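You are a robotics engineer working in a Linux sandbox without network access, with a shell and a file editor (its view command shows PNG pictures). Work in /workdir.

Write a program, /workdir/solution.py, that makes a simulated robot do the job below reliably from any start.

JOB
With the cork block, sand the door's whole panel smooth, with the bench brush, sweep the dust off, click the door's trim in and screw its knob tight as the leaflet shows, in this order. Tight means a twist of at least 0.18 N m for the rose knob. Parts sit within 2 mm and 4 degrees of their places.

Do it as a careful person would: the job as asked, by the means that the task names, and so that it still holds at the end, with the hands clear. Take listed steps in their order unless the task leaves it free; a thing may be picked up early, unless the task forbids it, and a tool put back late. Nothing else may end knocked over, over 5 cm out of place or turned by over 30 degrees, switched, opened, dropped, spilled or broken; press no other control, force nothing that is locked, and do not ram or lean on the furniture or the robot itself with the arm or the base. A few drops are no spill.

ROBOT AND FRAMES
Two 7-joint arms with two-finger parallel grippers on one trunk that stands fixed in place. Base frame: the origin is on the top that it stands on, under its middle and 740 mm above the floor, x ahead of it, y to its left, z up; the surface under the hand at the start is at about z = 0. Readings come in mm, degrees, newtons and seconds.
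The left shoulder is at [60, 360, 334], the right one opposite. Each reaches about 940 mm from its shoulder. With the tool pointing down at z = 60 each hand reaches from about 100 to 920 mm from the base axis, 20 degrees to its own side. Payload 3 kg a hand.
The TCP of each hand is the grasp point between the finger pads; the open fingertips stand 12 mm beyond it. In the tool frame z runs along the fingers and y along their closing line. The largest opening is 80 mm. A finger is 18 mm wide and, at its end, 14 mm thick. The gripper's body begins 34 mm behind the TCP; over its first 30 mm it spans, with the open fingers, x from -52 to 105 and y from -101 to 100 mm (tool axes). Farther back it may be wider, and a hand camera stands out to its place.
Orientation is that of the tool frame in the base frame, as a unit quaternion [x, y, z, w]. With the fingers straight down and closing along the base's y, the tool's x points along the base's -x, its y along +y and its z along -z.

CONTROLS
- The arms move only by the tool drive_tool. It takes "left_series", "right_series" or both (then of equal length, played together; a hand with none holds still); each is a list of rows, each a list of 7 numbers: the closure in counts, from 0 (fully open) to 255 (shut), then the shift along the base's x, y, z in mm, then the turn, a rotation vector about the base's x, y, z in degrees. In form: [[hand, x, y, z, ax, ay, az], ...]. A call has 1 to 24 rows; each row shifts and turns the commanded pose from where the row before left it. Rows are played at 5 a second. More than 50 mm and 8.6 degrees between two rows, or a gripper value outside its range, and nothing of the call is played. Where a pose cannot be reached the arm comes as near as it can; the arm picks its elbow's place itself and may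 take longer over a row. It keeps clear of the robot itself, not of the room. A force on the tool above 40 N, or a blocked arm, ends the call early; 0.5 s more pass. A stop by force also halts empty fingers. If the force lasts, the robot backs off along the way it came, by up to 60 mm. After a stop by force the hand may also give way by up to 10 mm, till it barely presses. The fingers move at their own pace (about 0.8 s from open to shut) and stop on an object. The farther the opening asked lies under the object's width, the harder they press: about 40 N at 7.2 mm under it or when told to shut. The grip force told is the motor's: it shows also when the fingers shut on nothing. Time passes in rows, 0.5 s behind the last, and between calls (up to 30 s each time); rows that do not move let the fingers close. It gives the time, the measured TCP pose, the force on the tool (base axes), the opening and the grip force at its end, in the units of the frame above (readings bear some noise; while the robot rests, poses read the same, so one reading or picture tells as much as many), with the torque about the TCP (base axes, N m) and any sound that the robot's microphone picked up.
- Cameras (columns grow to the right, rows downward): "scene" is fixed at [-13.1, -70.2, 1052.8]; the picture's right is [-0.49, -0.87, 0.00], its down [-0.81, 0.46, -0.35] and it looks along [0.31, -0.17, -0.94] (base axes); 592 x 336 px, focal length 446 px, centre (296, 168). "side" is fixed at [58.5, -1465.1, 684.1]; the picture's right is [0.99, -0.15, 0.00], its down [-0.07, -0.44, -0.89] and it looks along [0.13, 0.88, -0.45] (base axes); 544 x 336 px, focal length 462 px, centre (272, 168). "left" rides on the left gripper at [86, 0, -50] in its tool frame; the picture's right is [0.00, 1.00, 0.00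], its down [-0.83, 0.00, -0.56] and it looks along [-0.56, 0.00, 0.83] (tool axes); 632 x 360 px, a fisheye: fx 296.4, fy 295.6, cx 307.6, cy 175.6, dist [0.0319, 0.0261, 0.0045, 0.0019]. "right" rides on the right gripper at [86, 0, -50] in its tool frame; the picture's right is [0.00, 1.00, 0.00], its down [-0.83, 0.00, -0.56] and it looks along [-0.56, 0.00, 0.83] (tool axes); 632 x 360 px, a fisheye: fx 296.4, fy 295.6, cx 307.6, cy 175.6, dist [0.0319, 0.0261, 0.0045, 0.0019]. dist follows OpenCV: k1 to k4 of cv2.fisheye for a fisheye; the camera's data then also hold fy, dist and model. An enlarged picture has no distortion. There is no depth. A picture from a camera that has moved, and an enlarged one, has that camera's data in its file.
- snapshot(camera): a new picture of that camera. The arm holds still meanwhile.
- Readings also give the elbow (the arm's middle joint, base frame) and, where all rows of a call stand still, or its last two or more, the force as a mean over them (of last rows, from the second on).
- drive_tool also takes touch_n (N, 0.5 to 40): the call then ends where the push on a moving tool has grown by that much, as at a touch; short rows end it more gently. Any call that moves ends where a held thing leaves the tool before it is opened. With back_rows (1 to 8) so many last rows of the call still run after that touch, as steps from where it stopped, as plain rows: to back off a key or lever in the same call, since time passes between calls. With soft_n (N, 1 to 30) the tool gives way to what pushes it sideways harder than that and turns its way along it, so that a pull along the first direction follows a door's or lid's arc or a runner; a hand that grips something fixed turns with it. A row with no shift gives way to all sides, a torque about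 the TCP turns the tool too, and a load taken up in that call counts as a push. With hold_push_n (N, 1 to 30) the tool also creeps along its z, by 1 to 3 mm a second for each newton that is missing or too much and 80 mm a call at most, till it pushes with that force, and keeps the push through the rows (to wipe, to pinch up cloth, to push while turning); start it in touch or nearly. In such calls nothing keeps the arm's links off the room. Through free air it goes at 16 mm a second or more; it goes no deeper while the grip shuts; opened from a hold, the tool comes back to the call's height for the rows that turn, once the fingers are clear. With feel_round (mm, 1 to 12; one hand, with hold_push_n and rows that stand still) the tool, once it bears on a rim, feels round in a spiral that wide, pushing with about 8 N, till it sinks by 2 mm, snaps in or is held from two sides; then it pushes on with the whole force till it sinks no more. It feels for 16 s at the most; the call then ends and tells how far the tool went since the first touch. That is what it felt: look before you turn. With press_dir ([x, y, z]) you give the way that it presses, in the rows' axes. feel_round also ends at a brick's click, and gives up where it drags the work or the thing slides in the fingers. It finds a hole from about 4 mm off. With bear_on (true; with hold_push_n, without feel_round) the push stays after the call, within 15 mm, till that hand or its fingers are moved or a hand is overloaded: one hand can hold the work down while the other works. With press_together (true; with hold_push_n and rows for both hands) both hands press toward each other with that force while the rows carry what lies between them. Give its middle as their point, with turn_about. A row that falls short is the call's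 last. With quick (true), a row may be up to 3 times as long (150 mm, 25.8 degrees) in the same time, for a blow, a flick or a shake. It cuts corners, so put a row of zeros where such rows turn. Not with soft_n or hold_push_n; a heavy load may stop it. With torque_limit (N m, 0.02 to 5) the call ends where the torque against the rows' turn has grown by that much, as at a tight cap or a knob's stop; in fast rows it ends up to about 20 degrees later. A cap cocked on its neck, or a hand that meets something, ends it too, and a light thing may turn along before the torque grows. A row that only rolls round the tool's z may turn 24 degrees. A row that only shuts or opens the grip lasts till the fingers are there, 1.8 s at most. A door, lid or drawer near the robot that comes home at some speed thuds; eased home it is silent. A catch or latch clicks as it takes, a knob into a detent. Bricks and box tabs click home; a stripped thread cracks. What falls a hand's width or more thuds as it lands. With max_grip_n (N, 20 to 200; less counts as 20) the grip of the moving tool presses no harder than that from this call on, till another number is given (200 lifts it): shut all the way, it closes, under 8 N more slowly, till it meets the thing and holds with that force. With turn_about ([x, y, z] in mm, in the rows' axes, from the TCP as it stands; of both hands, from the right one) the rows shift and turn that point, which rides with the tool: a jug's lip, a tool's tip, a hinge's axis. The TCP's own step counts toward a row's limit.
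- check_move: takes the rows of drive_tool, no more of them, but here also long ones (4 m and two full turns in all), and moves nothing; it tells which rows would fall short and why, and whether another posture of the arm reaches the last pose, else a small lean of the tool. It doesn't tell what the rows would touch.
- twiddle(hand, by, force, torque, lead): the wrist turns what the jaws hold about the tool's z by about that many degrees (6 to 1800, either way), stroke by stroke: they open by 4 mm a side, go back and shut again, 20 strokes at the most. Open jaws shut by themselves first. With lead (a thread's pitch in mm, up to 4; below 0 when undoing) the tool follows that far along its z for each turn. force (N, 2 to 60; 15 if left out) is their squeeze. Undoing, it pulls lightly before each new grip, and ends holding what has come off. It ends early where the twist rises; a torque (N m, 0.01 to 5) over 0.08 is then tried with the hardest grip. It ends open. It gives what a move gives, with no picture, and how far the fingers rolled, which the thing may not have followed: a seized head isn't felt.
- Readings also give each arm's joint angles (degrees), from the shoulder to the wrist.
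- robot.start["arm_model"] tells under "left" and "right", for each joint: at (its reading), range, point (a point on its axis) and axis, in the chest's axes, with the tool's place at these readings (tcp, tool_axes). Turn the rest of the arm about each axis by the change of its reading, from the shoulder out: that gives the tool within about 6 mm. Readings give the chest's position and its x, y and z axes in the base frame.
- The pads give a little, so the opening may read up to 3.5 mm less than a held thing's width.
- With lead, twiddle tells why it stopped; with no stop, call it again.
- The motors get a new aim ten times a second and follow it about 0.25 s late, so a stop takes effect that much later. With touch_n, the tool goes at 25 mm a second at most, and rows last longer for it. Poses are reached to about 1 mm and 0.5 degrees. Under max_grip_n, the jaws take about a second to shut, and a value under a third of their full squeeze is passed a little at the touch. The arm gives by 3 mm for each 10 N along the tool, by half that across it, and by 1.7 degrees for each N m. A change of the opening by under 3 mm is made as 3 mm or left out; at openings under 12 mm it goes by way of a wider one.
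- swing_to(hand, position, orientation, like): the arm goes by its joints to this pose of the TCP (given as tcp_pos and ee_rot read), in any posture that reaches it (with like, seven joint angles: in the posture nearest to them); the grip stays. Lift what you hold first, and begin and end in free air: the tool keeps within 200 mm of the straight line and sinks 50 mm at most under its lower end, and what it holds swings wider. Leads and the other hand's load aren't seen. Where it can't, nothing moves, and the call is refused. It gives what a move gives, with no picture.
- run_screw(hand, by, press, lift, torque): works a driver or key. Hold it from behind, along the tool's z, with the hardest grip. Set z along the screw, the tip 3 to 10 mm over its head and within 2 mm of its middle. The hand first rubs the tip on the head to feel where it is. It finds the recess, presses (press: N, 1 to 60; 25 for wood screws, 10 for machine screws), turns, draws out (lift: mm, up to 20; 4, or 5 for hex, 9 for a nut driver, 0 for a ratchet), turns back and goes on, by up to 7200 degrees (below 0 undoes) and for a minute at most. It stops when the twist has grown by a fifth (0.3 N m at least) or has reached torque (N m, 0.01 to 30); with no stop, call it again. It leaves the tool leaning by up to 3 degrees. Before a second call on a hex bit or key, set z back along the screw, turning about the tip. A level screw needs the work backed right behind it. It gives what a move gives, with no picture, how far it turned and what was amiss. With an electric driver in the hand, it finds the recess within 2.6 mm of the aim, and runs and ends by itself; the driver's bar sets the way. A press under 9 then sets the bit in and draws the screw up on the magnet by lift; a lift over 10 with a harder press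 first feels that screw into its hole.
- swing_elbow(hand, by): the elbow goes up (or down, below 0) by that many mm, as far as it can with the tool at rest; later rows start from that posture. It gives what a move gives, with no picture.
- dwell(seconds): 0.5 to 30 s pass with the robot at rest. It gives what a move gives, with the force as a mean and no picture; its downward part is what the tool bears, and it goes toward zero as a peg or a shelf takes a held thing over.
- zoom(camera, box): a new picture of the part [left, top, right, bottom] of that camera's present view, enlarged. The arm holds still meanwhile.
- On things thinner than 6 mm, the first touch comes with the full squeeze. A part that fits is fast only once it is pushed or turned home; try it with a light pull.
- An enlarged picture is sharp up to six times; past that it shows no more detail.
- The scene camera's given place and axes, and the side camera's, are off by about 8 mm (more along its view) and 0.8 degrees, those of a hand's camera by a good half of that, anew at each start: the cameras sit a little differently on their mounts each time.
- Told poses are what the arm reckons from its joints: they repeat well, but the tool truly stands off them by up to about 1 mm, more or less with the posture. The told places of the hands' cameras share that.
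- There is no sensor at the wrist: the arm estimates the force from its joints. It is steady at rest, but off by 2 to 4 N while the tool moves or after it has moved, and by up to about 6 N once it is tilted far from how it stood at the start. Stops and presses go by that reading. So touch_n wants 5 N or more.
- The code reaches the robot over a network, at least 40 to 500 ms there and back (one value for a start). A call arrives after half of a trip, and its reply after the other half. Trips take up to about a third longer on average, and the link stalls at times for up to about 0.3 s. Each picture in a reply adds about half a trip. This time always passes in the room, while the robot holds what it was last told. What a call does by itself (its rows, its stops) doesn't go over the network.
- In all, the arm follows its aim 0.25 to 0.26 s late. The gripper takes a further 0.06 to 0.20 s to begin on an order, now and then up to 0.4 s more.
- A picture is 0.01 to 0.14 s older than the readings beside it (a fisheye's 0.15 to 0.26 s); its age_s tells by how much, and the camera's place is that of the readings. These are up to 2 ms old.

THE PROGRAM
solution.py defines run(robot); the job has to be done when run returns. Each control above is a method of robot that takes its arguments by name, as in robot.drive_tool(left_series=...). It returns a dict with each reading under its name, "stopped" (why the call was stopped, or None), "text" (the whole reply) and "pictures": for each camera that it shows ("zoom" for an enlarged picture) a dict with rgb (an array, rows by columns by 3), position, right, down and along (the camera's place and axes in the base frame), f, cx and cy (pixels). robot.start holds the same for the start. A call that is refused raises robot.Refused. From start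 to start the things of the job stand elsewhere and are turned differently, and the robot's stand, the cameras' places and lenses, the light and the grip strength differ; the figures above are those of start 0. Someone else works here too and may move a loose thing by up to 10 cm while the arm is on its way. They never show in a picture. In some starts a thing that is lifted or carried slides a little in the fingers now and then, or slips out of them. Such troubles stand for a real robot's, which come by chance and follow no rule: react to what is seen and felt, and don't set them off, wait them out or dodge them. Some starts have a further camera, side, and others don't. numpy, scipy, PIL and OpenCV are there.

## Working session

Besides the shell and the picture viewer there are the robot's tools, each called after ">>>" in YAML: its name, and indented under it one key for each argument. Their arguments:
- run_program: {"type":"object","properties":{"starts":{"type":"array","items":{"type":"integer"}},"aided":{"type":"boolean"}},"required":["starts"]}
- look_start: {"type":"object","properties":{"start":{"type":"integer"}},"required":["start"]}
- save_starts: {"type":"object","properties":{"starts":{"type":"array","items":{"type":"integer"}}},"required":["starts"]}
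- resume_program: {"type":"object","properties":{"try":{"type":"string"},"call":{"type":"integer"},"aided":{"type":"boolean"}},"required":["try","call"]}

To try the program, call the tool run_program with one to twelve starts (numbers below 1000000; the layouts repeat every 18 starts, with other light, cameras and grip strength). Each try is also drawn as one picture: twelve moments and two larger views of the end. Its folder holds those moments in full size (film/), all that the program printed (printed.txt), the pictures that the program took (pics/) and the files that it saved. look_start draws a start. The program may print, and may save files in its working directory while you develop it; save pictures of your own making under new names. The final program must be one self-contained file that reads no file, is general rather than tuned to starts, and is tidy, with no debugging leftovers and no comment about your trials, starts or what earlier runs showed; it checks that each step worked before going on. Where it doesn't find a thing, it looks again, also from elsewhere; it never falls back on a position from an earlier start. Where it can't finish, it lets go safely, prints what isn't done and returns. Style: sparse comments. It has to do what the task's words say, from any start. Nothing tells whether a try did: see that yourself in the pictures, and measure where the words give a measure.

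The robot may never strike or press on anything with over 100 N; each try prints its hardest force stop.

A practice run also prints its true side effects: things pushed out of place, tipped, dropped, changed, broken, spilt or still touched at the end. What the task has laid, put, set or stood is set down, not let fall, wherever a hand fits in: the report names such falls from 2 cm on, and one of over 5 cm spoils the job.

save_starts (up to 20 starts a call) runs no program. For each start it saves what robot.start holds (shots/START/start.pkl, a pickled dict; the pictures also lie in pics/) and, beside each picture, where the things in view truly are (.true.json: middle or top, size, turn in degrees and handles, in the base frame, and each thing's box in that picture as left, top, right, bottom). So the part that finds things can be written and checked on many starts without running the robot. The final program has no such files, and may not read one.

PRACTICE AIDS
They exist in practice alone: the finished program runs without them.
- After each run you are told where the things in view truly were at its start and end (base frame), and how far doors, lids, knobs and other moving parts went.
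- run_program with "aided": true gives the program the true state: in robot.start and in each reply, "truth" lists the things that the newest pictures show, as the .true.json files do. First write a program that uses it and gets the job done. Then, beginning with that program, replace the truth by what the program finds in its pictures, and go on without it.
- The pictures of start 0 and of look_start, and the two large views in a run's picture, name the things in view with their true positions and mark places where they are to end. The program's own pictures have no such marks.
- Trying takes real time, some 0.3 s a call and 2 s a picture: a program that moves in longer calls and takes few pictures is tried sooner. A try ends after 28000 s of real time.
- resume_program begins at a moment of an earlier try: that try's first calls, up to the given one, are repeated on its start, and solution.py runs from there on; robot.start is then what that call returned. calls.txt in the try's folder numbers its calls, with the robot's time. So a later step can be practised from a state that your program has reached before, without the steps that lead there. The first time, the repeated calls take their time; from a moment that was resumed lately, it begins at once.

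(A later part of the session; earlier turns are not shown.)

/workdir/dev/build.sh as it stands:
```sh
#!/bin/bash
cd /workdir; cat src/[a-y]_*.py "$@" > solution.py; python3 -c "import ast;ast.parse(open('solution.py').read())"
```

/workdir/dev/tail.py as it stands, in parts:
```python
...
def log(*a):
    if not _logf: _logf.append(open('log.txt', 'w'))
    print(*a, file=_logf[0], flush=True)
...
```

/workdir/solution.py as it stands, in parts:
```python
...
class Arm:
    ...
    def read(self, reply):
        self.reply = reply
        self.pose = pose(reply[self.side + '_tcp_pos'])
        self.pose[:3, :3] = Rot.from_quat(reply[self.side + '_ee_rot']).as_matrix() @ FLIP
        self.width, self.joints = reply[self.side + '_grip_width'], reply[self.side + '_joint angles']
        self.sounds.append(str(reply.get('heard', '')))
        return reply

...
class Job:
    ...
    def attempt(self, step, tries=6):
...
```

```bash
cd /workdir && sed -n 271,520p src/f_job.py; echo ------; cat dev/tail.py; echo -----; cat dev/drop.py; echo -----; cat dev/exp9.py; echo; cat dev/tl.sh
```

```text
        arm = self.right
        self.pick_up(arm, T, make_grip('knob', 1.5, 0, 0, 43, 9))
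        head = pose((0, 0, HEAD_RADIUS + 2))
        if tilt > LYING:
            self.set_down(T @ head @ pose(pitch=(ON_EDGE if tilt == ON_TOP else LEANING) - tilt) @ inv(head))
            return False
        # The stud of a leaning knob touches early when it is tipped further.
        once, twice = (T @ pose(pitch=k * (LEANING - LYING)) for k in (1, 2))
        if self.lower(once) < 7.5:
            if self.lower(twice) > 7.5:
                self.lower(once)
            self.release()
            return False
        leaning = head @ pose(pitch=LEANING) @ pose((0, 0, -HEAD_HEIGHT))
        self.origin, arm.load = T @ leaning, arm.load._replace(hand=inv(leaning) @ arm.load.hand)
        arm.move(raised(arm.pose, 50), 15)
        return True

    def retrieve(self):
        """Lay the thing that has gone astray on the panel and turn it the right way up; the knob stays in the hand."""
        kind, near, tray = self.astray, self.arm.pose[:3, 3], self.scene.door @ pose((25, 0, 0), 90)
        for _ in range(8):
            T, tilt = self.seek(kind, near, tray)
            ready = kind in TOOLS and not tilt
            near, on_tray = tray[:3, 3], apart(T, tray) < 35 and (ready or abs(angles(inv(tray) @ T)[0]) < 30)
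            if not tilt and (on_tray or kind == 'knob'):
                if self.scene.over_door(T[:3, 3]):
                    self.last_seen[kind] = SPOTS[2]
                return
            if not on_tray:
                things = [Thing(kind, T @ pose(yaw=yaw)) for yaw in range(0, 180, 45 if tilt == ON_TOP else 180)]
                places = [(self.scene.door if ready else tray) @ pose(yaw=yaw) for yaw in (0, 180)]
                plan = best_plan(self.scene, self.arms(), things, places, ASTRAY_GRIPS, preference=40 * (tilt and kind != 'rose'))
                if not plan.arm:
                    raise Failed(f'the {kind} lies where it cannot be taken')
                self.pick_up(plan.arm, plan.thing.pose, plan.grip)
                self.set_down(plan.place)
            elif kind == 'knob':
                if self.scoop_knob(T, tilt):
                    return
            elif kind == 'rose':
                self.pick_up(self.right, T, make_grip(kind, 1.5, 0, 0, 45, 9))
                self.set_down(tray @ pose((15, 0, 15), 0, -70))
            else:
                self.hand_over(kind, T)
                self.set_down(self.origin)
        raise Failed(f'the {kind} could not be set upright')

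    # Sanding and sweeping

    def inspect_panel(self):
        door = self.scene.door
        arm = self.use(self.right, door[:3, 3])
        self.travel(arm.aim(door[:3, 3], 260, 0, 30))
        arm.open_to(80)
        return judge_panel(arm.zoom(carry(door, corners(-60, 60, -105, 105, 0, 0))), door)

    def rub(self, kind, force, strokes):
        """Press a tool on the panel and draw it to and fro between these points; then put it back."""
        door = self.scene.door
        self.take(self.choose(kind, [door]))
        arm = self.arm
        stops = [door @ pose((x, y, 0)) @ arm.load.hand for x, y in [(0, 0)] + strokes]
        self.lower(door)
        arm.press(force, 4)
        catches = 0
        for i in range(1, len(stops), 2):
            line = [raised(T, arm.pose[2, 3] - T[2, 3]) for T in stops[i:i + 2]]
            way = [T for a, b in zip([arm.pose] + line, line) for T in arm.path(a, b, 25)]
            catches += arm.follow(way, hold_push_n=force, press_dir=[0, 0, -1])
            if catches > 2:
                raise Failed(f'the {kind} keeps catching on something')
        arm.move(raised(arm.pose, 25), 10)
        self.set_down(self.homes[kind] @ pose(yaw=angles(arm.load.hand)[0]))
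        self.astray = None

    def sand(self):
        lengthwise = [(x, y) for x in (8, -8) * 4 for y in (72, -72)]
        self.rub('cork block', 12, lengthwise + [(x, y) for y in (-70, 70) for x in (8, -8) * 4])
        ridges, self.dusty_contrast = self.inspect_panel()
        if ridges > 0.06:
            raise Failed('the panel is still rough')

    def sweep(self):
        self.rub('brush', 7, [(x, y) for x in (8, -8) * 2 for y in (95, -95)])
        if self.inspect_panel()[1] < 1.3 * self.dusty_contrast:
            raise Failed('the panel is still dusty')

    # Trim

    def sight(self, mouth):
        """Measure the held part and its pocket in one picture; gives the hand's pose with the part in the mouth."""
        arm, scene = self.arm, self.scene
        size = SIZE[arm.load.kind]
        part = arm.pose @ inv(arm.load.hand)
        view = arm.zoom(np.r_[carry(part, block(size)), carry(mouth, block(np.add(size, (50, 50, -size[2]))))])
        scene.hide(view, scene.fitted, 4)
        outline = -np.clip(view.warm, 0.4, 0.75) - 2 * np.clip(cv2.GaussianBlur(view.yellow, (0, 0), 1.5), 0.12, 0.25)
        stages = [(outline, 7), (outline, 4), (view.blue, 2), (view.blue, 1.2), (view.blue, 0.8)]
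        part, seen = fit_pose(view, stages, partial(box_lines, size), part, (2, 0.5, 3, 0.7, 1, 0.3))
        if agreement(seen) < 0.3:
            raise Failed(f'the {arm.load.kind} sits askew in the fingers')
        scene.hide(view, scene.fitted + [Thing(arm.load.kind, part)], 6)
        empty = [pocket for pocket in POCKETS if all(apart(thing.pose, scene.door @ seat(pocket)) > 5 for thing in scene.fitted)]
        lines = place_lines(inv(mouth) @ scene.door, join([pocket_lines(pocket, 3) for pocket in empty]))
        mouth, seen = fit_pose(view, product([view.blue], (3, 2, 1.2, 0.8)), lambda _: lines, mouth, (2, 2, 0.3, 0.2, 0.05, 0.05))
        arm.load = arm.load._replace(hand=inv(part) @ view.hand)
        return mouth

    def insert(self, mouth):
        """Set the held part into its pocket; gives the pocket's mouth as it was measured."""
        arm = self.arm
        kind = arm.load.kind
        inward = np.sign(carry(inv(mouth), self.scene.door[:3, 3])[1])
        for _ in range(3):
            self.travel(mouth @ pose((0, 22 * inward * ('strip' in kind), 30)) @ arm.load.hand)
            measured = self.sight(mouth)
            target = measured @ arm.load.hand
            arm.creep(arm.path(arm.pose, raised(target, 14), 15))
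            arm.settle(raised(target, 3), carry(inv(arm.load.hand), block(SIZE[kind])), 0.3)
            if arm.sink(target, POCKET_DEPTH + 2, 0.8):
                return measured
            arm.move(raised(arm.pose, 20), 7)
        raise Failed(f'the {kind} did not go into its pocket')

    def snapped(self):
        heard = ' '.join(self.sounds)
        return heard.rfind('snap') > heard.rfind('pop')

    def click(self, kind, mouth, grip):
        """Press a part that lies in its pocket home with the shut fingertips."""
        arm = self.arm
        arm.open_to(0)
        hand = pose((0, 0, 0), *angles(mouth @ grip.hand))
        tip = carry(hand, (9 * np.sign(angles(hand)[1].round()), 0, -FINGERTIP))
        top = carry(mouth, (0, 0, box_of(kind)[5] - POCKET_DEPTH))
        arm.move(pose(top - tip + (0, 0, 10)) @ hand, 15)
        arm.move(pose(top - tip + (0, 0, 3.5)) @ hand, 4)
        if kind == 'plate':
            arm.press(12, 8)
        else:
            for force in (10, 15, 20, 25, 30):
                if not self.snapped():
                    arm.press(force, 4)
            if not self.snapped():
                arm.move(raised(arm.pose, -3), 0.5, touch_n=9)
        proud = (arm.pose[:3, 3] + tip - top)[2]
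        arm.move(raised(arm.pose, 35), 10)
        if not (proud < 2.5 and self.lies_in(mouth, kind) if kind == 'plate' else self.snapped()):
            raise Failed(f'the {kind} did not go home')

    def lies_in(self, mouth, kind):
        """Whether a part that has no catch to be heard is seen in its pocket."""
        view = self.look_down(mouth[:3, 3], 280, SIZE[kind][0])
        return any(apart(thing.pose, mouth) < 3 for thing in self.scene.find(view, [kind], mouth[:3, 3], 100))

    def fit(self, pocket):
        kind, mouth = pocket[0], self.scene.door @ seat(pocket)
        if not self.snapped():
            plan = self.choose(kind, [mouth @ pose(yaw=yaw) for yaw in range(0, 360, 90 if kind == 'rose' else 180)])
            self.take(plan)
            mouth, grip = self.insert(plan.place), self.arm.load
            self.arm.open_to(grip.width + 10)
            self.arm.move(raised(self.arm.pose, 28), 10)
            self.click(kind, mouth, grip)
        self.astray = None
        self.sounds.clear()
        self.scene.fitted.append(Thing(kind, raised(mouth, -POCKET_DEPTH)))

    # Knob

    def hole(self):
        plate = self.scene.fitted[-1]
        return pose(carry(plate.pose, (0, 0, box_of('plate')[5])))

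    def set_knob(self):
        """Stand the knob's stud in the plate's hole."""
        places = [self.hole() @ pose(yaw=yaw) for yaw in range(0, 360, 15)]
        if self.arm.load:
            place = min(places, key=lambda T: self.arm.strain(T @ self.arm.load.hand))
        else:
            plan = self.choose('knob', places)
            self.take(plan)
            place = plan.place
        arm = self.arm
        target = place @ arm.load.hand
        self.travel(raised(target, 15))
        # The fingers centre the knob only along their closing line.
        for slide in (0, 4, -4, 8, -8):
            aim = pose(carry(pose(yaw=angles(target)[0]), (slide, 0, 0))) @ target
            arm.move(raised(arm.pose, max(aim[2, 3] + 10 - arm.pose[2, 3], 0)))
            arm.settle(raised(aim, 7), np.zeros((1, 3)), 0.3)
            if arm.sink(aim, STUD_LENGTH, 4):
                break
        else:
            raise Failed('the knob did not go into its hole')
        arm.open_to(50)
        self.astray = None
        arm.move(raised(arm.pose, 50), 10)

    def screw_knob(self):
        """Run the knob down in long strokes with a light grip, tighten it, and feel that it has come down."""
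        hole = self.hole()
        arm = self.use(self.right, hole[:3, 3])
        grasp = raised(hole, HEAD_HEIGHT - STUD_LENGTH + 4)
        arm.open_to(46)
        self.travel(arm.unfolded(raised(grasp, 220) @ pose(pitch=10)))
        # This near the shoulder the hand only points straight down with the elbow swung aside.
        arm.swing(raised(grasp, 220), 1)
        arm.move(raised(grasp, 25), 25)
        arm.settle(grasp, np.zeros((1, 3)), 0.3)
        for stroke in range(20):
            arm.roll(arm.joints[6] + 150)
            arm.open_to(0, max_grip_n=20)
            if abs(arm.width - 2 * HEAD_RADIUS) > 4:
                raise Failed('the fingers did not close on the knob')
            seated = arm.roll(-239, torque_limit=0.3)
            arm.open_to(46, max_grip_n=200)
            if seated and arm.tighten(TWIST):
                break
        else:
            raise Failed('the knob did not come tight')
        arm.open_to(46)
        arm.roll(arm.joints[6] + 75)
        top = raised(hole, SIZE['knob'][2] - STUD_LENGTH + FINGERTIP) @ pose(yaw=angles(arm.pose)[0])
        arm.move(raised(top, 14), 10)
        arm.open_to(0)
        arm.move(raised(top, -3), 0.7, touch_n=7)
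        proud = arm.pose[2, 3] - top[2, 3]
        arm.move(raised(grasp, 220) @ pose(yaw=angles(arm.pose)[0]), 20)
        if proud > 3:
            raise Failed('the knob jammed before it was down')


def run(robot):
    job = Job(robot)
    steps = [('finding the door', job.find_door), ('sanding the panel', job.sand), ('sweeping the dust off', job.sweep)]
    steps += [(f'clicking in a {pocket[0]}', partial(job.fit, pocket)) for pocket in POCKETS]
    steps += [('setting the knob in', job.set_knob), ('screwing the knob tight', job.screw_knob)]
    while steps and job.attempt(steps[0][1]):
        steps.pop(0)
    job.astray = None
    job.attempt(lambda: job.travel(job.arm.rest), 2)
    print('Not done: ' + '; '.join(name for name, _ in steps) if steps else 'The job is done.')
------


# ---- development hooks (not part of the final program)
import pickle as _pk
np.set_printoptions(precision=2, suppress=True, linewidth=200)
_n = [0]
_logf = []
def log(*a):
    if not _logf: _logf.append(open('log.txt', 'w'))
    print(*a, file=_logf[0], flush=True)
def _keep(tag, view, *extra):
    _n[0] += 1
    _pk.dump((view.picture, view.hand, view._args, extra), open('%03d_%s.pkl' % (_n[0], tag), 'wb'))
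_vi = View.__init__
def _vinit(self, picture, hand, error, width, white):
    _vi(self, picture, hand, error, width, white); self._args = (error, width, white)
View.__init__ = _vinit
_z = Arm.zoom
def _zoom(self, points):
    import sys
    v = _z(self, points); f = sys._getframe(1); job = f.f_locals.get('self')
    _keep((f.f_back if f.f_code.co_name == 'look_down' else f).f_code.co_name, v, self.side, tuple(self.load) if self.load else None, job.scene.door if getattr(job, 'scene', None) else None,
          [tuple(t) for t in job.scene.fitted] if getattr(job, 'scene', None) else None, f.f_locals.get('mouth'))
    return v
Arm.zoom = _zoom
def _st(a):
    r = a.reply; s = a.side
    return '%s t%.0f p%s a%s F%s w%.1f q%s' % (s[0], r['clock'], a.pose[:3, 3].round(1), angles(a.pose).round(1), np.round(r[s + '_contact_force']).astype(int), a.width, np.round(r[s + '_joint angles']).astype(int))
_calls = [0]
_rd = Arm.read
def _read(self, reply):
    o = _rd(self, reply)
    if reply.get('stopped') and 'as much as was asked' not in reply['stopped']: log('   STOP', reply['stopped'][:230], _st(self))
    ex = [l for l in reply.get('text', '').split('\n') if l and 'allow a turn' not in l and not l.startswith(('left_', 'right_', 'clock', 'chest', 'stops so', 'stopped', 'hardest press', 'heard'))]
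    if ex and reply is not self.robot.start: log('   note', str(ex)[:260])
    return o
Arm.read = _read
def _wrap(cls, name, show):
    f = getattr(cls, name)
    def g(self, *a, **k):
        r = f(self, *a, **k); show(self, r, *a, **k); return r
    setattr(cls, name, g)
_wrap(Job, 'choose', lambda j, p, *a: log('plan', p.thing.kind, p.arm.side, 'cost %.0f' % p.cost, 'at', p.thing.pose[:3, 3].round(), '%.0f' % angles(p.thing.pose)[0], 'grip', p.grip.hand[:3, 3].round(), angles(p.grip.hand)[:2].round(), p.grip.opening, 'to', p.place[:2, 3].round(), '%.0f' % angles(p.place)[0]))
_wrap(Job, 'take', lambda j, r, p: log('  took, close-up shift', (j.origin[:3, 3] - p.thing.pose[:3, 3]).round(1), _st(j.arm)))
_wrap(Job, 'pick_up', lambda j, r, a, T, g: log('  picked up', g.hand[:3, 3].round(), angles(g.hand)[:2].round(), 'dz %.1f' % (a.load.hand[2, 3] - g.hand[2, 3]), _st(a)))
_wrap(Job, 'seek', lambda j, r, k, *a: log('  seek', k, r[0][:3, 3].round(1), '%.0f' % angles(r[0])[0], 'tilt', r[1]))
_wrap(Job, 'lower', lambda j, r, *a: log('  lowered %.1f' % r, _st(j.arm)))
_wrap(Job, 'find_door', lambda j, r: log('door', j.scene.door[:3, 3], angles(j.scene.door), j.right.error, j.left.error))
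_wrap(Arm, 'press', lambda a, r, f, n, **k: log('    press', f, k or '', _st(a), ''.join(a.sounds)))
_wrap(Arm, 'settle', lambda a, r, T, pts, tol: tol < 0.4 and log('    settle miss', (a.pose[:3, 3] - T[:3, 3]).round(2), (angles(a.pose) - angles(T)).round(2), 'z %.1f' % T[2, 3]))
_sg = Job.sight
def _sight(self, mouth):
    h = self.arm.load.hand; m = _sg(self, mouth); d = h @ inv(self.arm.load.hand); e = inv(mouth) @ m
    log('    sight part', d[:3, 3], angles(d), 'mouth', e[:3, 3], angles(e)); return m
Job.sight = _sight
_fl = Arm.follow
def _follow(self, poses, **o):
    r = _fl(self, poses, **o)
    if not o and norm(self.pose[:3, 3] - poses[-1][:3, 3]) > 4: log('   SHORT', poses[-1][:3, 3].round(), angles(poses[-1]).round(), _st(self))
    return r
Arm.follow = _follow
_rd2 = Arm.read
def _read2(self, reply):
    if reply.get('heard') and reply is not self.robot.start: log('   heard', reply['heard'], 't%.0f' % reply['clock'])
    return _rd2(self, reply)
Arm.read = _read2
def resumed(robot, n):
    s = _pk.load(open('/workdir/shots/%d/start.pkl' % (n % 18), 'rb'))
    class R:
        start = {**s, **{k: v for k, v in robot.start.items() if k != 'pictures'}}
        def __getattr__(self, k): return getattr(robot, k)
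    return R()
def tr(r, *names):
    return [(t['name'][:9], t['centre'], t['yaw'], t['tilt']) for t in r.get('truth', []) if any(n in t['name'] for n in names)]
_wrap(Arm, 'sink', lambda a, r, T, d, e: log('    sink', r, '%.1f' % (T[2, 3] - a.pose[2, 3]), _st(a)))
_wrap(Arm, 'tighten', lambda a, r, t: log('    tighten', r, _st(a)))
_wrap(Arm, 'swing', lambda a, r, T, s: log('    swing', _st(a)))
_wrap(Job, 'inspect_panel', lambda j, r: log('  panel', np.round(r, 3) * 100))
class Counting:
    def __init__(self, robot, n=0): self._r, self._n = robot, n
    def __getattr__(self, k):
        f = getattr(self._r, k)
        if k in ('start', 'Refused'): return f
        def g(**kw):
            self._n += 1; return f(**kw)
        return g
_ji = Job.__init__
def _jinit(self, robot): _ji(self, Counting(robot))
Job.__init__ = _jinit
def state(job):
    return dict(arm=job.arm.side, arms={a.side: (a.error, a.white, a.closure) for a in (job.left, job.right)}, last_seen=job.last_seen, homes=job.homes, haze=job.dusty_contrast, astray=job.astray,
                scene=job.scene and {**job.scene.__dict__, 'fitted': [tuple(t) for t in job.scene.fitted], 'things': [tuple(t) for t in job.scene.things]})
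def restore(robot, n, f, call=None):
    job = Job(resumed(robot, n)); s = _pk.load(open(f, 'rb')); job.robot._n = call or int(f[-7:-4])
    for a in (job.left, job.right): a.error, a.white, a.closure = s['arms'][a.side]
    job.arm = getattr(job, s['arm']); job.last_seen, job.homes, job.dusty_contrast = s['last_seen'], s['homes'], s['haze']; job.astray = s.get('astray')
    job.scene = Scene(s['scene']['door'], [job.left.shoulder, job.right.shoulder]); job.scene.__dict__.update(s['scene'])
    if 'leaflets' in s['scene']: job.scene.feet = {k: p[p[:, 2] < 1] for k, p in job.scene.__dict__.pop('leaflets').items()}
    job.scene.fitted = [Thing(*t) for t in job.scene.fitted]; job.scene.things = [Thing(*t) for t in job.scene.things]
    return job
def _mark(job, what):
    n = job.robot._n; log('== call', n, 't%.0f' % job.arm.reply['clock'], what)
    _pk.dump(state(job), open('state_%03d.pkl' % n, 'wb'))
_rt = Job.retrieve
def _retrieve(self):
    _mark(self, 'retrieve ' + self.astray)
    try: _rt(self)
    except Exception as e: log('TROUBLE', repr(e)[:150], _st(self.arm)); raise
Job.retrieve = _retrieve
_at = Job.attempt
def _attempt(self, step, *a):
    def logged():
        if not self.arm.load: _mark(self, getattr(step, '__name__', None) or step.args)
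        try: step()
        except Exception as e: log('TROUBLE', repr(e)[:150], _st(self.arm)); raise
    return _at(self, logged, *a)
Job.attempt = _attempt
_wrap(Job, 'lies_in', lambda j, r, m, k: log('  lies_in', r))
-----

NAME = {'rose': 'corner rose', 'long strip': 'long beading', 'short strip': 'short beading', 'plate': 'backplate', 'cork block': 'cork', 'brush': 'brush', 'knob': 'rose knob'}
def true_near(job, kind, p):
    ts = [t for t in job.arm.robot.snapshot(camera=job.arm.side).get('truth', []) if NAME[kind] in t['name']]
    t = ts and min(ts, key=lambda t: norm(np.subtract(t['centre'][:2], p[:2])))
    return t and (t['centre'], t['yaw'], t['tilt'])
_sk = Job.seek
def _seek(self, kind, *a):
    r = _sk(self, kind, *a); log('     truth', true_near(self, kind, r[0][:3, 3])); return r
Job.seek = _seek
_lc = locate
def locate(view, image, shape, T, half):
    r = _lc(view, image, shape, T, half)
    import sys
    if sys._getframe(1).f_code.co_name != 'find_tool': log('     score %.2f' % r[0], r[1][:2, 3].round())
    return r
def drop(job, kind, where, yaw=None, roll=0, pitch=0, v=(0, -25)):
    log('#### drop', kind, where, roll, pitch)
    places = [pose(where, y) for y in (range(0, 360, 30) if yaw is None else (yaw, yaw + 180))]
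    plan = job.choose(kind, places); job.take(plan)
    arm = job.arm
    job.travel(pose((-2 * v[0], -2 * v[1], 0)) @ plan.place @ arm.load.hand)
    if roll or pitch:
        T = arm.pose.copy(); T[:3, :3] = (pose(yaw=angles(T)[0]) @ pose(pitch=angles(T)[1] + pitch, roll=roll))[:3, :3]; arm.move(T)
    c = int(255 * (1 - min(arm.width + 25, 80) / 80)); arm.load = None; arm.closure = c
    arm.read(arm.robot.drive_tool(**{arm.side + '_series': [[255, *v, 0, 0, 0, 0], [255, *v, 0, 0, 0, 0], [c, *v, 0, 0, 0, 0], [c, *v, 0, 0, 0, 0]]}))
    if roll or pitch: arm.move(raised(arm.pose, 40)); arm.move(pose(arm.pose[:3, 3], angles(arm.pose)[0], 20))
    job.back_off()
-----

DROP = {'cork block', 'brush', 'plate', 'knob'}
_tv = Job.travel
def _travel(self, target):
    import sys
    arm = self.arm
    if arm.load and arm.load.kind in DROP:
        kind = arm.load.kind; DROP.discard(kind)
        rng = np.random.default_rng(int(abs(self.scene.door[0, 3]) * 1e5) + len(DROP))
        arm.move(raised(arm.pose, 60 + arm.load.hand[2, 3] - arm.pose[2, 3] + rng.uniform(-10, 5)), 25)
        d = target[:2, 3] - arm.pose[:2, 3]; v = (d / norm(d) * 28).tolist(); n = int(rng.integers(0, 4))
        c = int(255 * (1 - min(arm.width + 25, 80) / 80)); arm.load = None; arm.closure = c
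        arm.read(arm.robot.drive_tool(**{arm.side + '_series': [[255, *v, 0, 0, 0, 0]] * n + [[c, *v, 0, 0, 0, 0]] * 2}))
        log('#### dropped', kind, n, _st(arm))
        raise Failed('scripted drop')
    return _tv(self, target)
Job.travel = _travel
def run(robot):
    job = Job(robot)
    for step in (job.find_door, job.sand, job.sweep, partial(job.fit, POCKETS[-1]), job.set_knob):
        r = job.attempt(step, 4); log('RESULT', r); print(r, end=' '); job.astray = None
    job.attempt(lambda: job.travel(job.arm.rest), 2)

#!/bin/bash
# only the unusual
for d in "$@"; do echo "#### $d"; W=${W:-170} /workdir/dev/lg.sh $d/log.txt | grep -v "torque grew\|fingers rolled\|twist at the wrist\|it sank and bears\|press 9" | grep -E "TROUBLE|STOP|note|seek|panel|tighten|sink False|retrieve|heard [^s]|feel_round" | sed -E 's/ F\[[^]]*\]//; s/ q\[.*//'; grep -E "sink" $d/log.txt | awk '{printf " %s%s", ($2=="True"?"":"F"), $3}'; echo; done
```

```bash
cd /workdir && python3 - <<'E'
p='dev/exp9.py'
s=open(p).read()
s=s.replace("r = job.attempt(step, 4); log('RESULT', r); print(r, end=' '); job.astray = None","r = job.attempt(step, 4); log('RESULT', r); print(r, end=' '); job.astray = None\n        if not r: break")
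open(p,'w').write(s)
E
dev/build.sh dev/tail.py dev/drop.py dev/exp9.py; tail -8 solution.py; cat dev/cl.sh dev/lg.sh
```

```text
    return _tv(self, target)
Job.travel = _travel
def run(robot):
    job = Job(robot)
    for step in (job.find_door, job.sand, job.sweep, partial(job.fit, POCKETS[-1]), job.set_knob):
        r = job.attempt(step, 4); log('RESULT', r); print(r, end=' '); job.astray = None
        if not r: break
    job.attempt(lambda: job.travel(job.arm.rest), 2)
#!/bin/bash
W=${W:-150} /workdir/dev/lg.sh "$@" | grep -v "swing\|press [12][05] \|settle\|SHORT\|heard snap\|took" | sed -E 's/ F\[[^]]*\]//; s/ q\[.*//'
#!/bin/bash
sed -E 's/stopped in row ([0-9]+) \([a-z]+ hand\): the force on the tool/row \1/; s/\(the readings are.*measured one//; s/changed by as much.*tool got/touch/' "$@" | cut -c1-${W:-190}
```

>>> run_program:
  starts: [0,1,5,6,11,13]
  aided: true

```text
start 0: the program ran to its end; ended at 767 s after 439 calls; force stops 1, the hardest at 40 N; side effects: none; picture: runs/042_start0/film.png
truly, at the start (base frame, mm): cork block middle [285.0, -575.0, 20.0], turned 10.0 degrees; rough door paint middle [335.0, -284.0, 31.0], turned -90.0 degrees; bench brush middle [218.0, -677.0, 25.0], turned -18.0 degrees; door dust middle [335.0, -284.0, 31.0], turned -90.0 degrees; leaf backplate middle [346.0, -671.0, 6.0], turned -82.0 degrees; corner rose middle [345.0, 103.0, 10.0], turned -61.0 degrees; corner rose middle [358.0, 31.0, 10.0], turned -85.0 degrees; corner rose middle [562.0, 47.0, 10.0], turned -117.0 degrees; corner rose middle [448.0, 72.0, 10.0], turned -59.0 degrees; long beading strip middle [421.0, -60.0, 8.0], turned -3.0 degrees; long beading strip middle [334.0, -18.0, 8.0], turned 4.0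 degrees; short beading strip middle [261.0, 24.0, 8.0], turned -86.0 degrees; short beading strip middle [233.0, 80.0, 8.0], turned -64.0 degrees; rose knob middle [409.0, -561.0, 33.0], turned -90.0 degrees; door leaflet middle [585.0, -343.0, 133.0], turned -92.0 degrees; knob holder middle [409.0, -561.0, 13.0], turned -90.0 degrees
truly, at the end (base frame, mm): cork block middle [281.0, -576.0, 20.0], turned 11.0 degrees; rough door paint middle [335.0, -284.0, 31.0], turned -90.0 degrees; bench brush middle [218.0, -679.0, 25.0], turned -18.0 degrees; door dust middle [335.0, -284.0, 31.0], turned -90.0 degrees; leaf backplate middle [335.0, -447.0, 31.0], turned -90.0 degrees; corner rose middle [345.0, 103.0, 10.0], turned -61.0 degrees; corner rose middle [358.0, 31.0, 10.0], turned -85.0 degrees; corner rose middle [562.0, 47.0, 10.0], turned -117.0 degrees; corner rose middle [448.0, 72.0, 10.0], turned -59.0 degrees; long beading strip middle [421.0, -60.0, 8.0], turned -3.0 degrees; long beading strip middle [334.0, -18.0, 8.0], turned 4.0 degrees; short beading strip middle [261.0, 24.0, 8.0], turned -86.0 degrees; short beading strip middle [233.0, 80.0, 8.0], turned -64.0 degrees; rose knob middle [335.0, -447.0, 49.0], turned -129.0 degrees; foam roller middle [385.0, 570.0, 50.0], turned 0.0 degrees; rose sleeve middle [285.0, 670.0, 48.0], turned 0.0 degrees
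True Trouble: scripted drop
True Trouble: scripted drop
True Trouble: scripted drop
Trouble: stopped in row 1 (right hand): the force on the tool passed its limit at 40 N (the readings are from after the stop); the commanded pose is now the measured one
True Trouble: scripted drop
Trouble: the fingers did not close on the knob
Trouble: the fingers did not close on the knob
True

start 1: the program ran to its end; ended at 574 s after 315 calls; force stops 0; side effects: none; picture: runs/042_start1/film.png
truly, at the start (base frame, mm): cork block middle [337.0, -560.0, 20.0], turned 4.0 degrees; rough door paint middle [335.0, -284.0, 31.0], turned -90.0 degrees; bench brush middle [310.0, -656.0, 25.0], turned -3.0 degrees; door dust middle [335.0, -284.0, 31.0], turned -90.0 degrees; leaf backplate middle [487.0, -629.0, 6.0], turned -90.0 degrees; corner rose middle [293.0, 111.0, 10.0], turned -114.0 degrees; corner rose middle [346.0, 38.0, 10.0], turned -109.0 degrees; corner rose middle [523.0, 116.0, 10.0], turned -129.0 degrees; corner rose middle [409.0, 86.0, 10.0], turned -64.0 degrees; long beading strip middle [352.0, -74.0, 8.0], turned -5.0 degrees; long beading strip middle [414.0, -20.0, 8.0], turned -2.0 degrees; short beading strip middle [209.0, 19.0, 8.0], turned -81.0 degrees; short beading strip middle [175.0, 81.0, 8.0], turned -63.0 degrees; rose knob middle [464.0, -559.0, 33.0], turned -66.0 degrees; door leaflet middle [581.0, -269.0, 133.0], turned -90.0 degrees; knob holder middle [464.0, -559.0, 13.0], turned -66.0 degrees
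truly, at the end (base frame, mm): cork block middle [328.0, -564.0, 20.0], turned -3.0 degrees; rough door paint middle [335.0, -284.0, 31.0], turned -90.0 degrees; bench brush middle [310.0, -657.0, 25.0], turned -3.0 degrees; door dust middle [335.0, -284.0, 31.0], turned -90.0 degrees; leaf backplate middle [360.0, -282.0, 44.0], turned -8.0 degrees; corner rose middle [293.0, 111.0, 10.0], turned -114.0 degrees; corner rose middle [346.0, 38.0, 10.0], turned -109.0 degrees; corner rose middle [523.0, 116.0, 10.0], turned -129.0 degrees; corner rose middle [409.0, 86.0, 10.0], turned -64.0 degrees; long beading strip middle [352.0, -74.0, 8.0], turned -5.0 degrees; long beading strip middle [414.0, -20.0, 8.0], turned -2.0 degrees; short beading strip middle [209.0, 19.0, 8.0], turned -81.0 degrees; short beading strip middle [175.0, 81.0, 8.0], turned -63.0 degrees; rose knob middle [453.0, -548.0, 33.0], turned -67.0 degrees; wooden core middle [265.0, 580.0, 50.0], turned 0.0 degrees; knob holder middle [454.0, -548.0, 13.0], turned -67.0 degrees
True Trouble: scripted drop
True Trouble: scripted drop
True Trouble: scripted drop
Trouble: no plate was seen that can be taken
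Trouble: the fingers did not close on the plate
Trouble: the fingers did not close on the plate
False

start 5: the program ran to its end; ended at 670 s after 362 calls; force stops 0; side effects: none; picture: runs/042_start5/film.png
truly, at the start (base frame, mm): cork block middle [189.0, -558.0, 20.0], turned -6.0 degrees; rough door paint middle [335.0, -284.0, 31.0], turned -90.0 degrees; bench brush middle [192.0, -659.0, 25.0], turned -9.0 degrees; door dust middle [335.0, -284.0, 31.0], turned -90.0 degrees; leaf backplate middle [360.0, -608.0, 6.0], turned -80.0 degrees; corner rose middle [374.0, 106.0, 10.0], turned -70.0 degrees; corner rose middle [379.0, 51.0, 10.0], turned -84.0 degrees; corner rose middle [581.0, 73.0, 10.0], turned -65.0 degrees; corner rose middle [434.0, 41.0, 10.0], turned -115.0 degrees; long beading strip middle [297.0, -55.0, 8.0], turned 1.0 degrees; long beading strip middle [282.0, -14.0, 8.0], turned 2.0 degrees; short beading strip middle [166.0, 28.0, 8.0], turned -95.0 degrees; short beading strip middle [243.0, 92.0, 8.0], turned -98.0 degrees; rose knob middle [460.0, -581.0, 33.0], turned -88.0 degrees; door leaflet middle [580.0, -227.0, 133.0], turned -92.0 degrees; thumb nut middle [365.0, 165.0, 7.0], turned 0.0 degrees
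truly, at the end (base frame, mm): cork block middle [188.0, -558.0, 20.0], turned -5.0 degrees; rough door paint middle [335.0, -284.0, 31.0], turned -90.0 degrees; bench brush middle [193.0, -660.0, 25.0], turned -10.0 degrees; door dust middle [335.0, -284.0, 31.0], turned -90.0 degrees; leaf backplate middle [335.0, -447.0, 31.0], turned -90.0 degrees; corner rose middle [374.0, 106.0, 10.0], turned -70.0 degrees; corner rose middle [379.0, 51.0, 10.0], turned -84.0 degrees; corner rose middle [581.0, 73.0, 10.0], turned -65.0 degrees; corner rose middle [434.0, 41.0, 10.0], turned -115.0 degrees; long beading strip middle [297.0, -55.0, 8.0], turned 1.0 degrees; long beading strip middle [282.0, -14.0, 8.0], turned 2.0 degrees; short beading strip middle [166.0, 28.0, 8.0], turned -95.0 degrees; short beading strip middle [243.0, 92.0, 8.0], turned -98.0 degrees; rose knob middle [253.0, -584.0, 12.0], turned -17.0 degrees; foam roller middle [385.0, 570.0, 50.0], turned 0.0 degrees; ribbed sleeve middle [395.0, 670.0, 48.0], turned 0.0 degrees
True Trouble: scripted drop
True Trouble: scripted drop
True Trouble: scripted drop
True Trouble: scripted drop
Trouble: the fingers did not close on the knob
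Trouble: the fingers did not close on the knob
Trouble: the fingers did not close on the knob
False

start 6: the program ran to its end; ended at 304 s after 160 calls; force stops 0; side effects: none; picture: runs/042_start6/film.png
truly, at the start (base frame, mm): cork block middle [280.0, -562.0, 20.0], turned 10.0 degrees; rough door paint middle [335.0, -284.0, 31.0], turned -90.0 degrees; bench brush middle [295.0, -648.0, 25.0], turned -12.0 degrees; door dust middle [335.0, -284.0, 31.0], turned -90.0 degrees; leaf backplate middle [426.0, -660.0, 6.0], turned -106.0 degrees; corner rose middle [307.0, 33.0, 10.0], turned -95.0 degrees; corner rose middle [378.0, 69.0, 10.0], turned -128.0 degrees; corner rose middle [521.0, 125.0, 10.0], turned -56.0 degrees; corner rose middle [503.0, 43.0, 10.0], turned -95.0 degrees; long beading strip middle [335.0, -81.0, 8.0], turned 1.0 degrees; long beading strip middle [364.0, -32.0, 8.0], turned 4.0 degrees; short beading strip middle [184.0, 53.0, 8.0], turned -103.0 degrees; short beading strip middle [188.0, 99.0, 8.0], turned -92.0 degrees; rose knob middle [510.0, -580.0, 33.0], turned -70.0 degrees; door leaflet middle [597.0, -238.0, 133.0], turned -91.0 degrees; knob holder middle [510.0, -580.0, 13.0], turned -70.0 degrees
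truly, at the end (base frame, mm): cork block middle [358.0, -283.0, 50.0], turned 89.0 degrees; rough door paint middle [335.0, -284.0, 31.0], turned -90.0 degrees; bench brush middle [295.0, -648.0, 25.0], turned -12.0 degrees; door dust middle [335.0, -284.0, 31.0], turned -90.0 degrees; leaf backplate middle [426.0, -660.0, 6.0], turned -106.0 degrees; corner rose middle [307.0, 33.0, 10.0], turned -95.0 degrees; corner rose middle [378.0, 69.0, 10.0], turned -128.0 degrees; corner rose middle [521.0, 125.0, 10.0], turned -56.0 degrees; corner rose middle [503.0, 43.0, 10.0], turned -95.0 degrees; long beading strip middle [335.0, -81.0, 8.0], turned 1.0 degrees; long beading strip middle [364.0, -32.0, 8.0], turned 4.0 degrees; short beading strip middle [184.0, 53.0, 8.0], turned -103.0 degrees; short beading strip middle [188.0, 99.0, 8.0], turned -92.0 degrees; rose knob middle [510.0, -580.0, 33.0], turned -70.0 degrees; knob holder middle [510.0, -580.0, 13.0], turned -70.0 degrees; roller frame middle [325.0, 400.0, 74.0], turned -90.0 degrees
True Trouble: scripted drop
Trouble: the cork block is no longer where it was seen
Trouble: the cork block is no longer where it was seen
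Trouble: the cork block is no longer where it was seen
False

start 11: the program ran to its end; ended at 865 s after 417 calls; force stops 3, the hardest at 40 N; side effects: none; picture: runs/042_start11/film.png
truly, at the start (base frame, mm): cork block middle [231.0, -572.0, 20.0], turned -6.0 degrees; rough door paint middle [335.0, -284.0, 31.0], turned -90.0 degrees; bench brush middle [300.0, -681.0, 25.0], turned -9.0 degrees; door dust middle [335.0, -284.0, 31.0], turned -90.0 degrees; leaf backplate middle [504.0, -604.0, 6.0], turned -75.0 degrees; corner rose middle [257.0, 48.0, 10.0], turned -71.0 degrees; corner rose middle [366.0, 44.0, 10.0], turned -86.0 degrees; corner rose middle [533.0, 105.0, 10.0], turned -113.0 degrees; corner rose middle [533.0, -11.0, 10.0], turned -58.0 degrees; long beading strip middle [367.0, -64.0, 8.0], turned -6.0 degrees; long beading strip middle [341.0, -13.0, 8.0], turned -5.0 degrees; short beading strip middle [175.0, -56.0, 8.0], turned -70.0 degrees; short beading strip middle [161.0, 106.0, 8.0], turned -98.0 degrees; rose knob middle [401.0, -581.0, 33.0], turned -82.0 degrees; knob holder middle [401.0, -581.0, 13.0], turned -82.0 degrees; door leaflet middle [583.0, -328.0, 133.0], turned -88.0 degrees
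truly, at the end (base frame, mm): cork block middle [168.0, -591.0, 20.0], turned -9.0 degrees; rough door paint middle [335.0, -284.0, 31.0], turned -90.0 degrees; bench brush middle [301.0, -682.0, 25.0], turned -8.0 degrees; door dust middle [335.0, -284.0, 31.0], turned -90.0 degrees; leaf backplate middle [335.0, -447.0, 31.0], turned -90.0 degrees; corner rose middle [257.0, 48.0, 10.0], turned -71.0 degrees; corner rose middle [366.0, 44.0, 10.0], turned -86.0 degrees; corner rose middle [533.0, 105.0, 10.0], turned -113.0 degrees; corner rose middle [533.0, -11.0, 10.0], turned -58.0 degrees; long beading strip middle [367.0, -64.0, 8.0], turned -6.0 degrees; long beading strip middle [341.0, -13.0, 8.0], turned -5.0 degrees; short beading strip middle [175.0, -56.0, 8.0], turned -70.0 degrees; short beading strip middle [161.0, 106.0, 8.0], turned -98.0 degrees; rose knob middle [367.0, -599.0, 16.0], turned 167.0 degrees; foam roller middle [385.0, 570.0, 50.0], turned 0.0 degrees; ribbed sleeve middle [395.0, 670.0, 48.0], turned 0.0 degrees
True Trouble: the fingers did not close on the cork block
Trouble: scripted drop
True Trouble: scripted drop
True Trouble: scripted drop
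Trouble: stopped in row 1 (right hand): the force on the tool passed its limit at 40 N (the readings are from after the stop); the commanded pose is now the measured one
True Trouble: scripted drop
Trouble: the fingers did not close on the knob
Trouble: the fingers did not close on the knob
Trouble: the fingers did not close on the knob
False

start 13: the program ran to its end; ended at 185 s after 119 calls; force stops 0; side effects: none; picture: runs/042_start13/film.png
truly, at the start (base frame, mm): cork block middle [242.0, -591.0, 20.0], turned -5.0 degrees; rough door paint middle [335.0, -284.0, 31.0], turned -90.0 degrees; bench brush middle [405.0, -577.0, 25.0], turned 28.0 degrees; door dust middle [335.0, -284.0, 31.0], turned -90.0 degrees; leaf backplate middle [493.0, -676.0, 6.0], turned -98.0 degrees; corner rose middle [313.0, 97.0, 10.0], turned -107.0 degrees; corner rose middle [395.0, 70.0, 10.0], turned -121.0 degrees; corner rose middle [486.0, 106.0, 10.0], turned -100.0 degrees; corner rose middle [447.0, 44.0, 10.0], turned -92.0 degrees; long beading strip middle [367.0, -66.0, 8.0], turned 2.0 degrees; long beading strip middle [369.0, -18.0, 8.0], turned -8.0 degrees; short beading strip middle [174.0, 3.0, 8.0], turned -112.0 degrees; short beading strip middle [197.0, 61.0, 8.0], turned -90.0 degrees; rose knob middle [527.0, -487.0, 33.0], turned -99.0 degrees; door leaflet middle [587.0, -199.0, 133.0], turned -92.0 degrees; knob holder middle [527.0, -487.0, 13.0], turned -99.0 degrees
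truly, at the end (base frame, mm): cork block middle [334.0, -284.0, 50.0], turned 1.0 degrees; rough door paint middle [335.0, -284.0, 31.0], turned -90.0 degrees; bench brush middle [405.0, -577.0, 25.0], turned 28.0 degrees; door dust middle [335.0, -284.0, 31.0], turned -90.0 degrees; leaf backplate middle [493.0, -676.0, 6.0], turned -98.0 degrees; corner rose middle [313.0, 97.0, 10.0], turned -107.0 degrees; corner rose middle [395.0, 70.0, 10.0], turned -121.0 degrees; corner rose middle [486.0, 106.0, 10.0], turned -100.0 degrees; corner rose middle [447.0, 44.0, 10.0], turned -92.0 degrees; long beading strip middle [367.0, -66.0, 8.0], turned 2.0 degrees; long beading strip middle [369.0, -18.0, 8.0], turned -8.0 degrees; short beading strip middle [174.0, 3.0, 8.0], turned -112.0 degrees; short beading strip middle [197.0, 61.0, 8.0], turned -90.0 degrees; rose knob middle [527.0, -487.0, 33.0], turned -99.0 degrees; foam roller middle [385.0, 570.0, 50.0], turned 0.0 degrees; rose sleeve middle [285.0, 670.0, 48.0], turned 0.0 degrees
True Trouble: scripted drop
Trouble: the cork block is no longer where it was seen
Trouble: the cork block is no longer where it was seen
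Trouble: the cork block is no longer where it was seen
False
```

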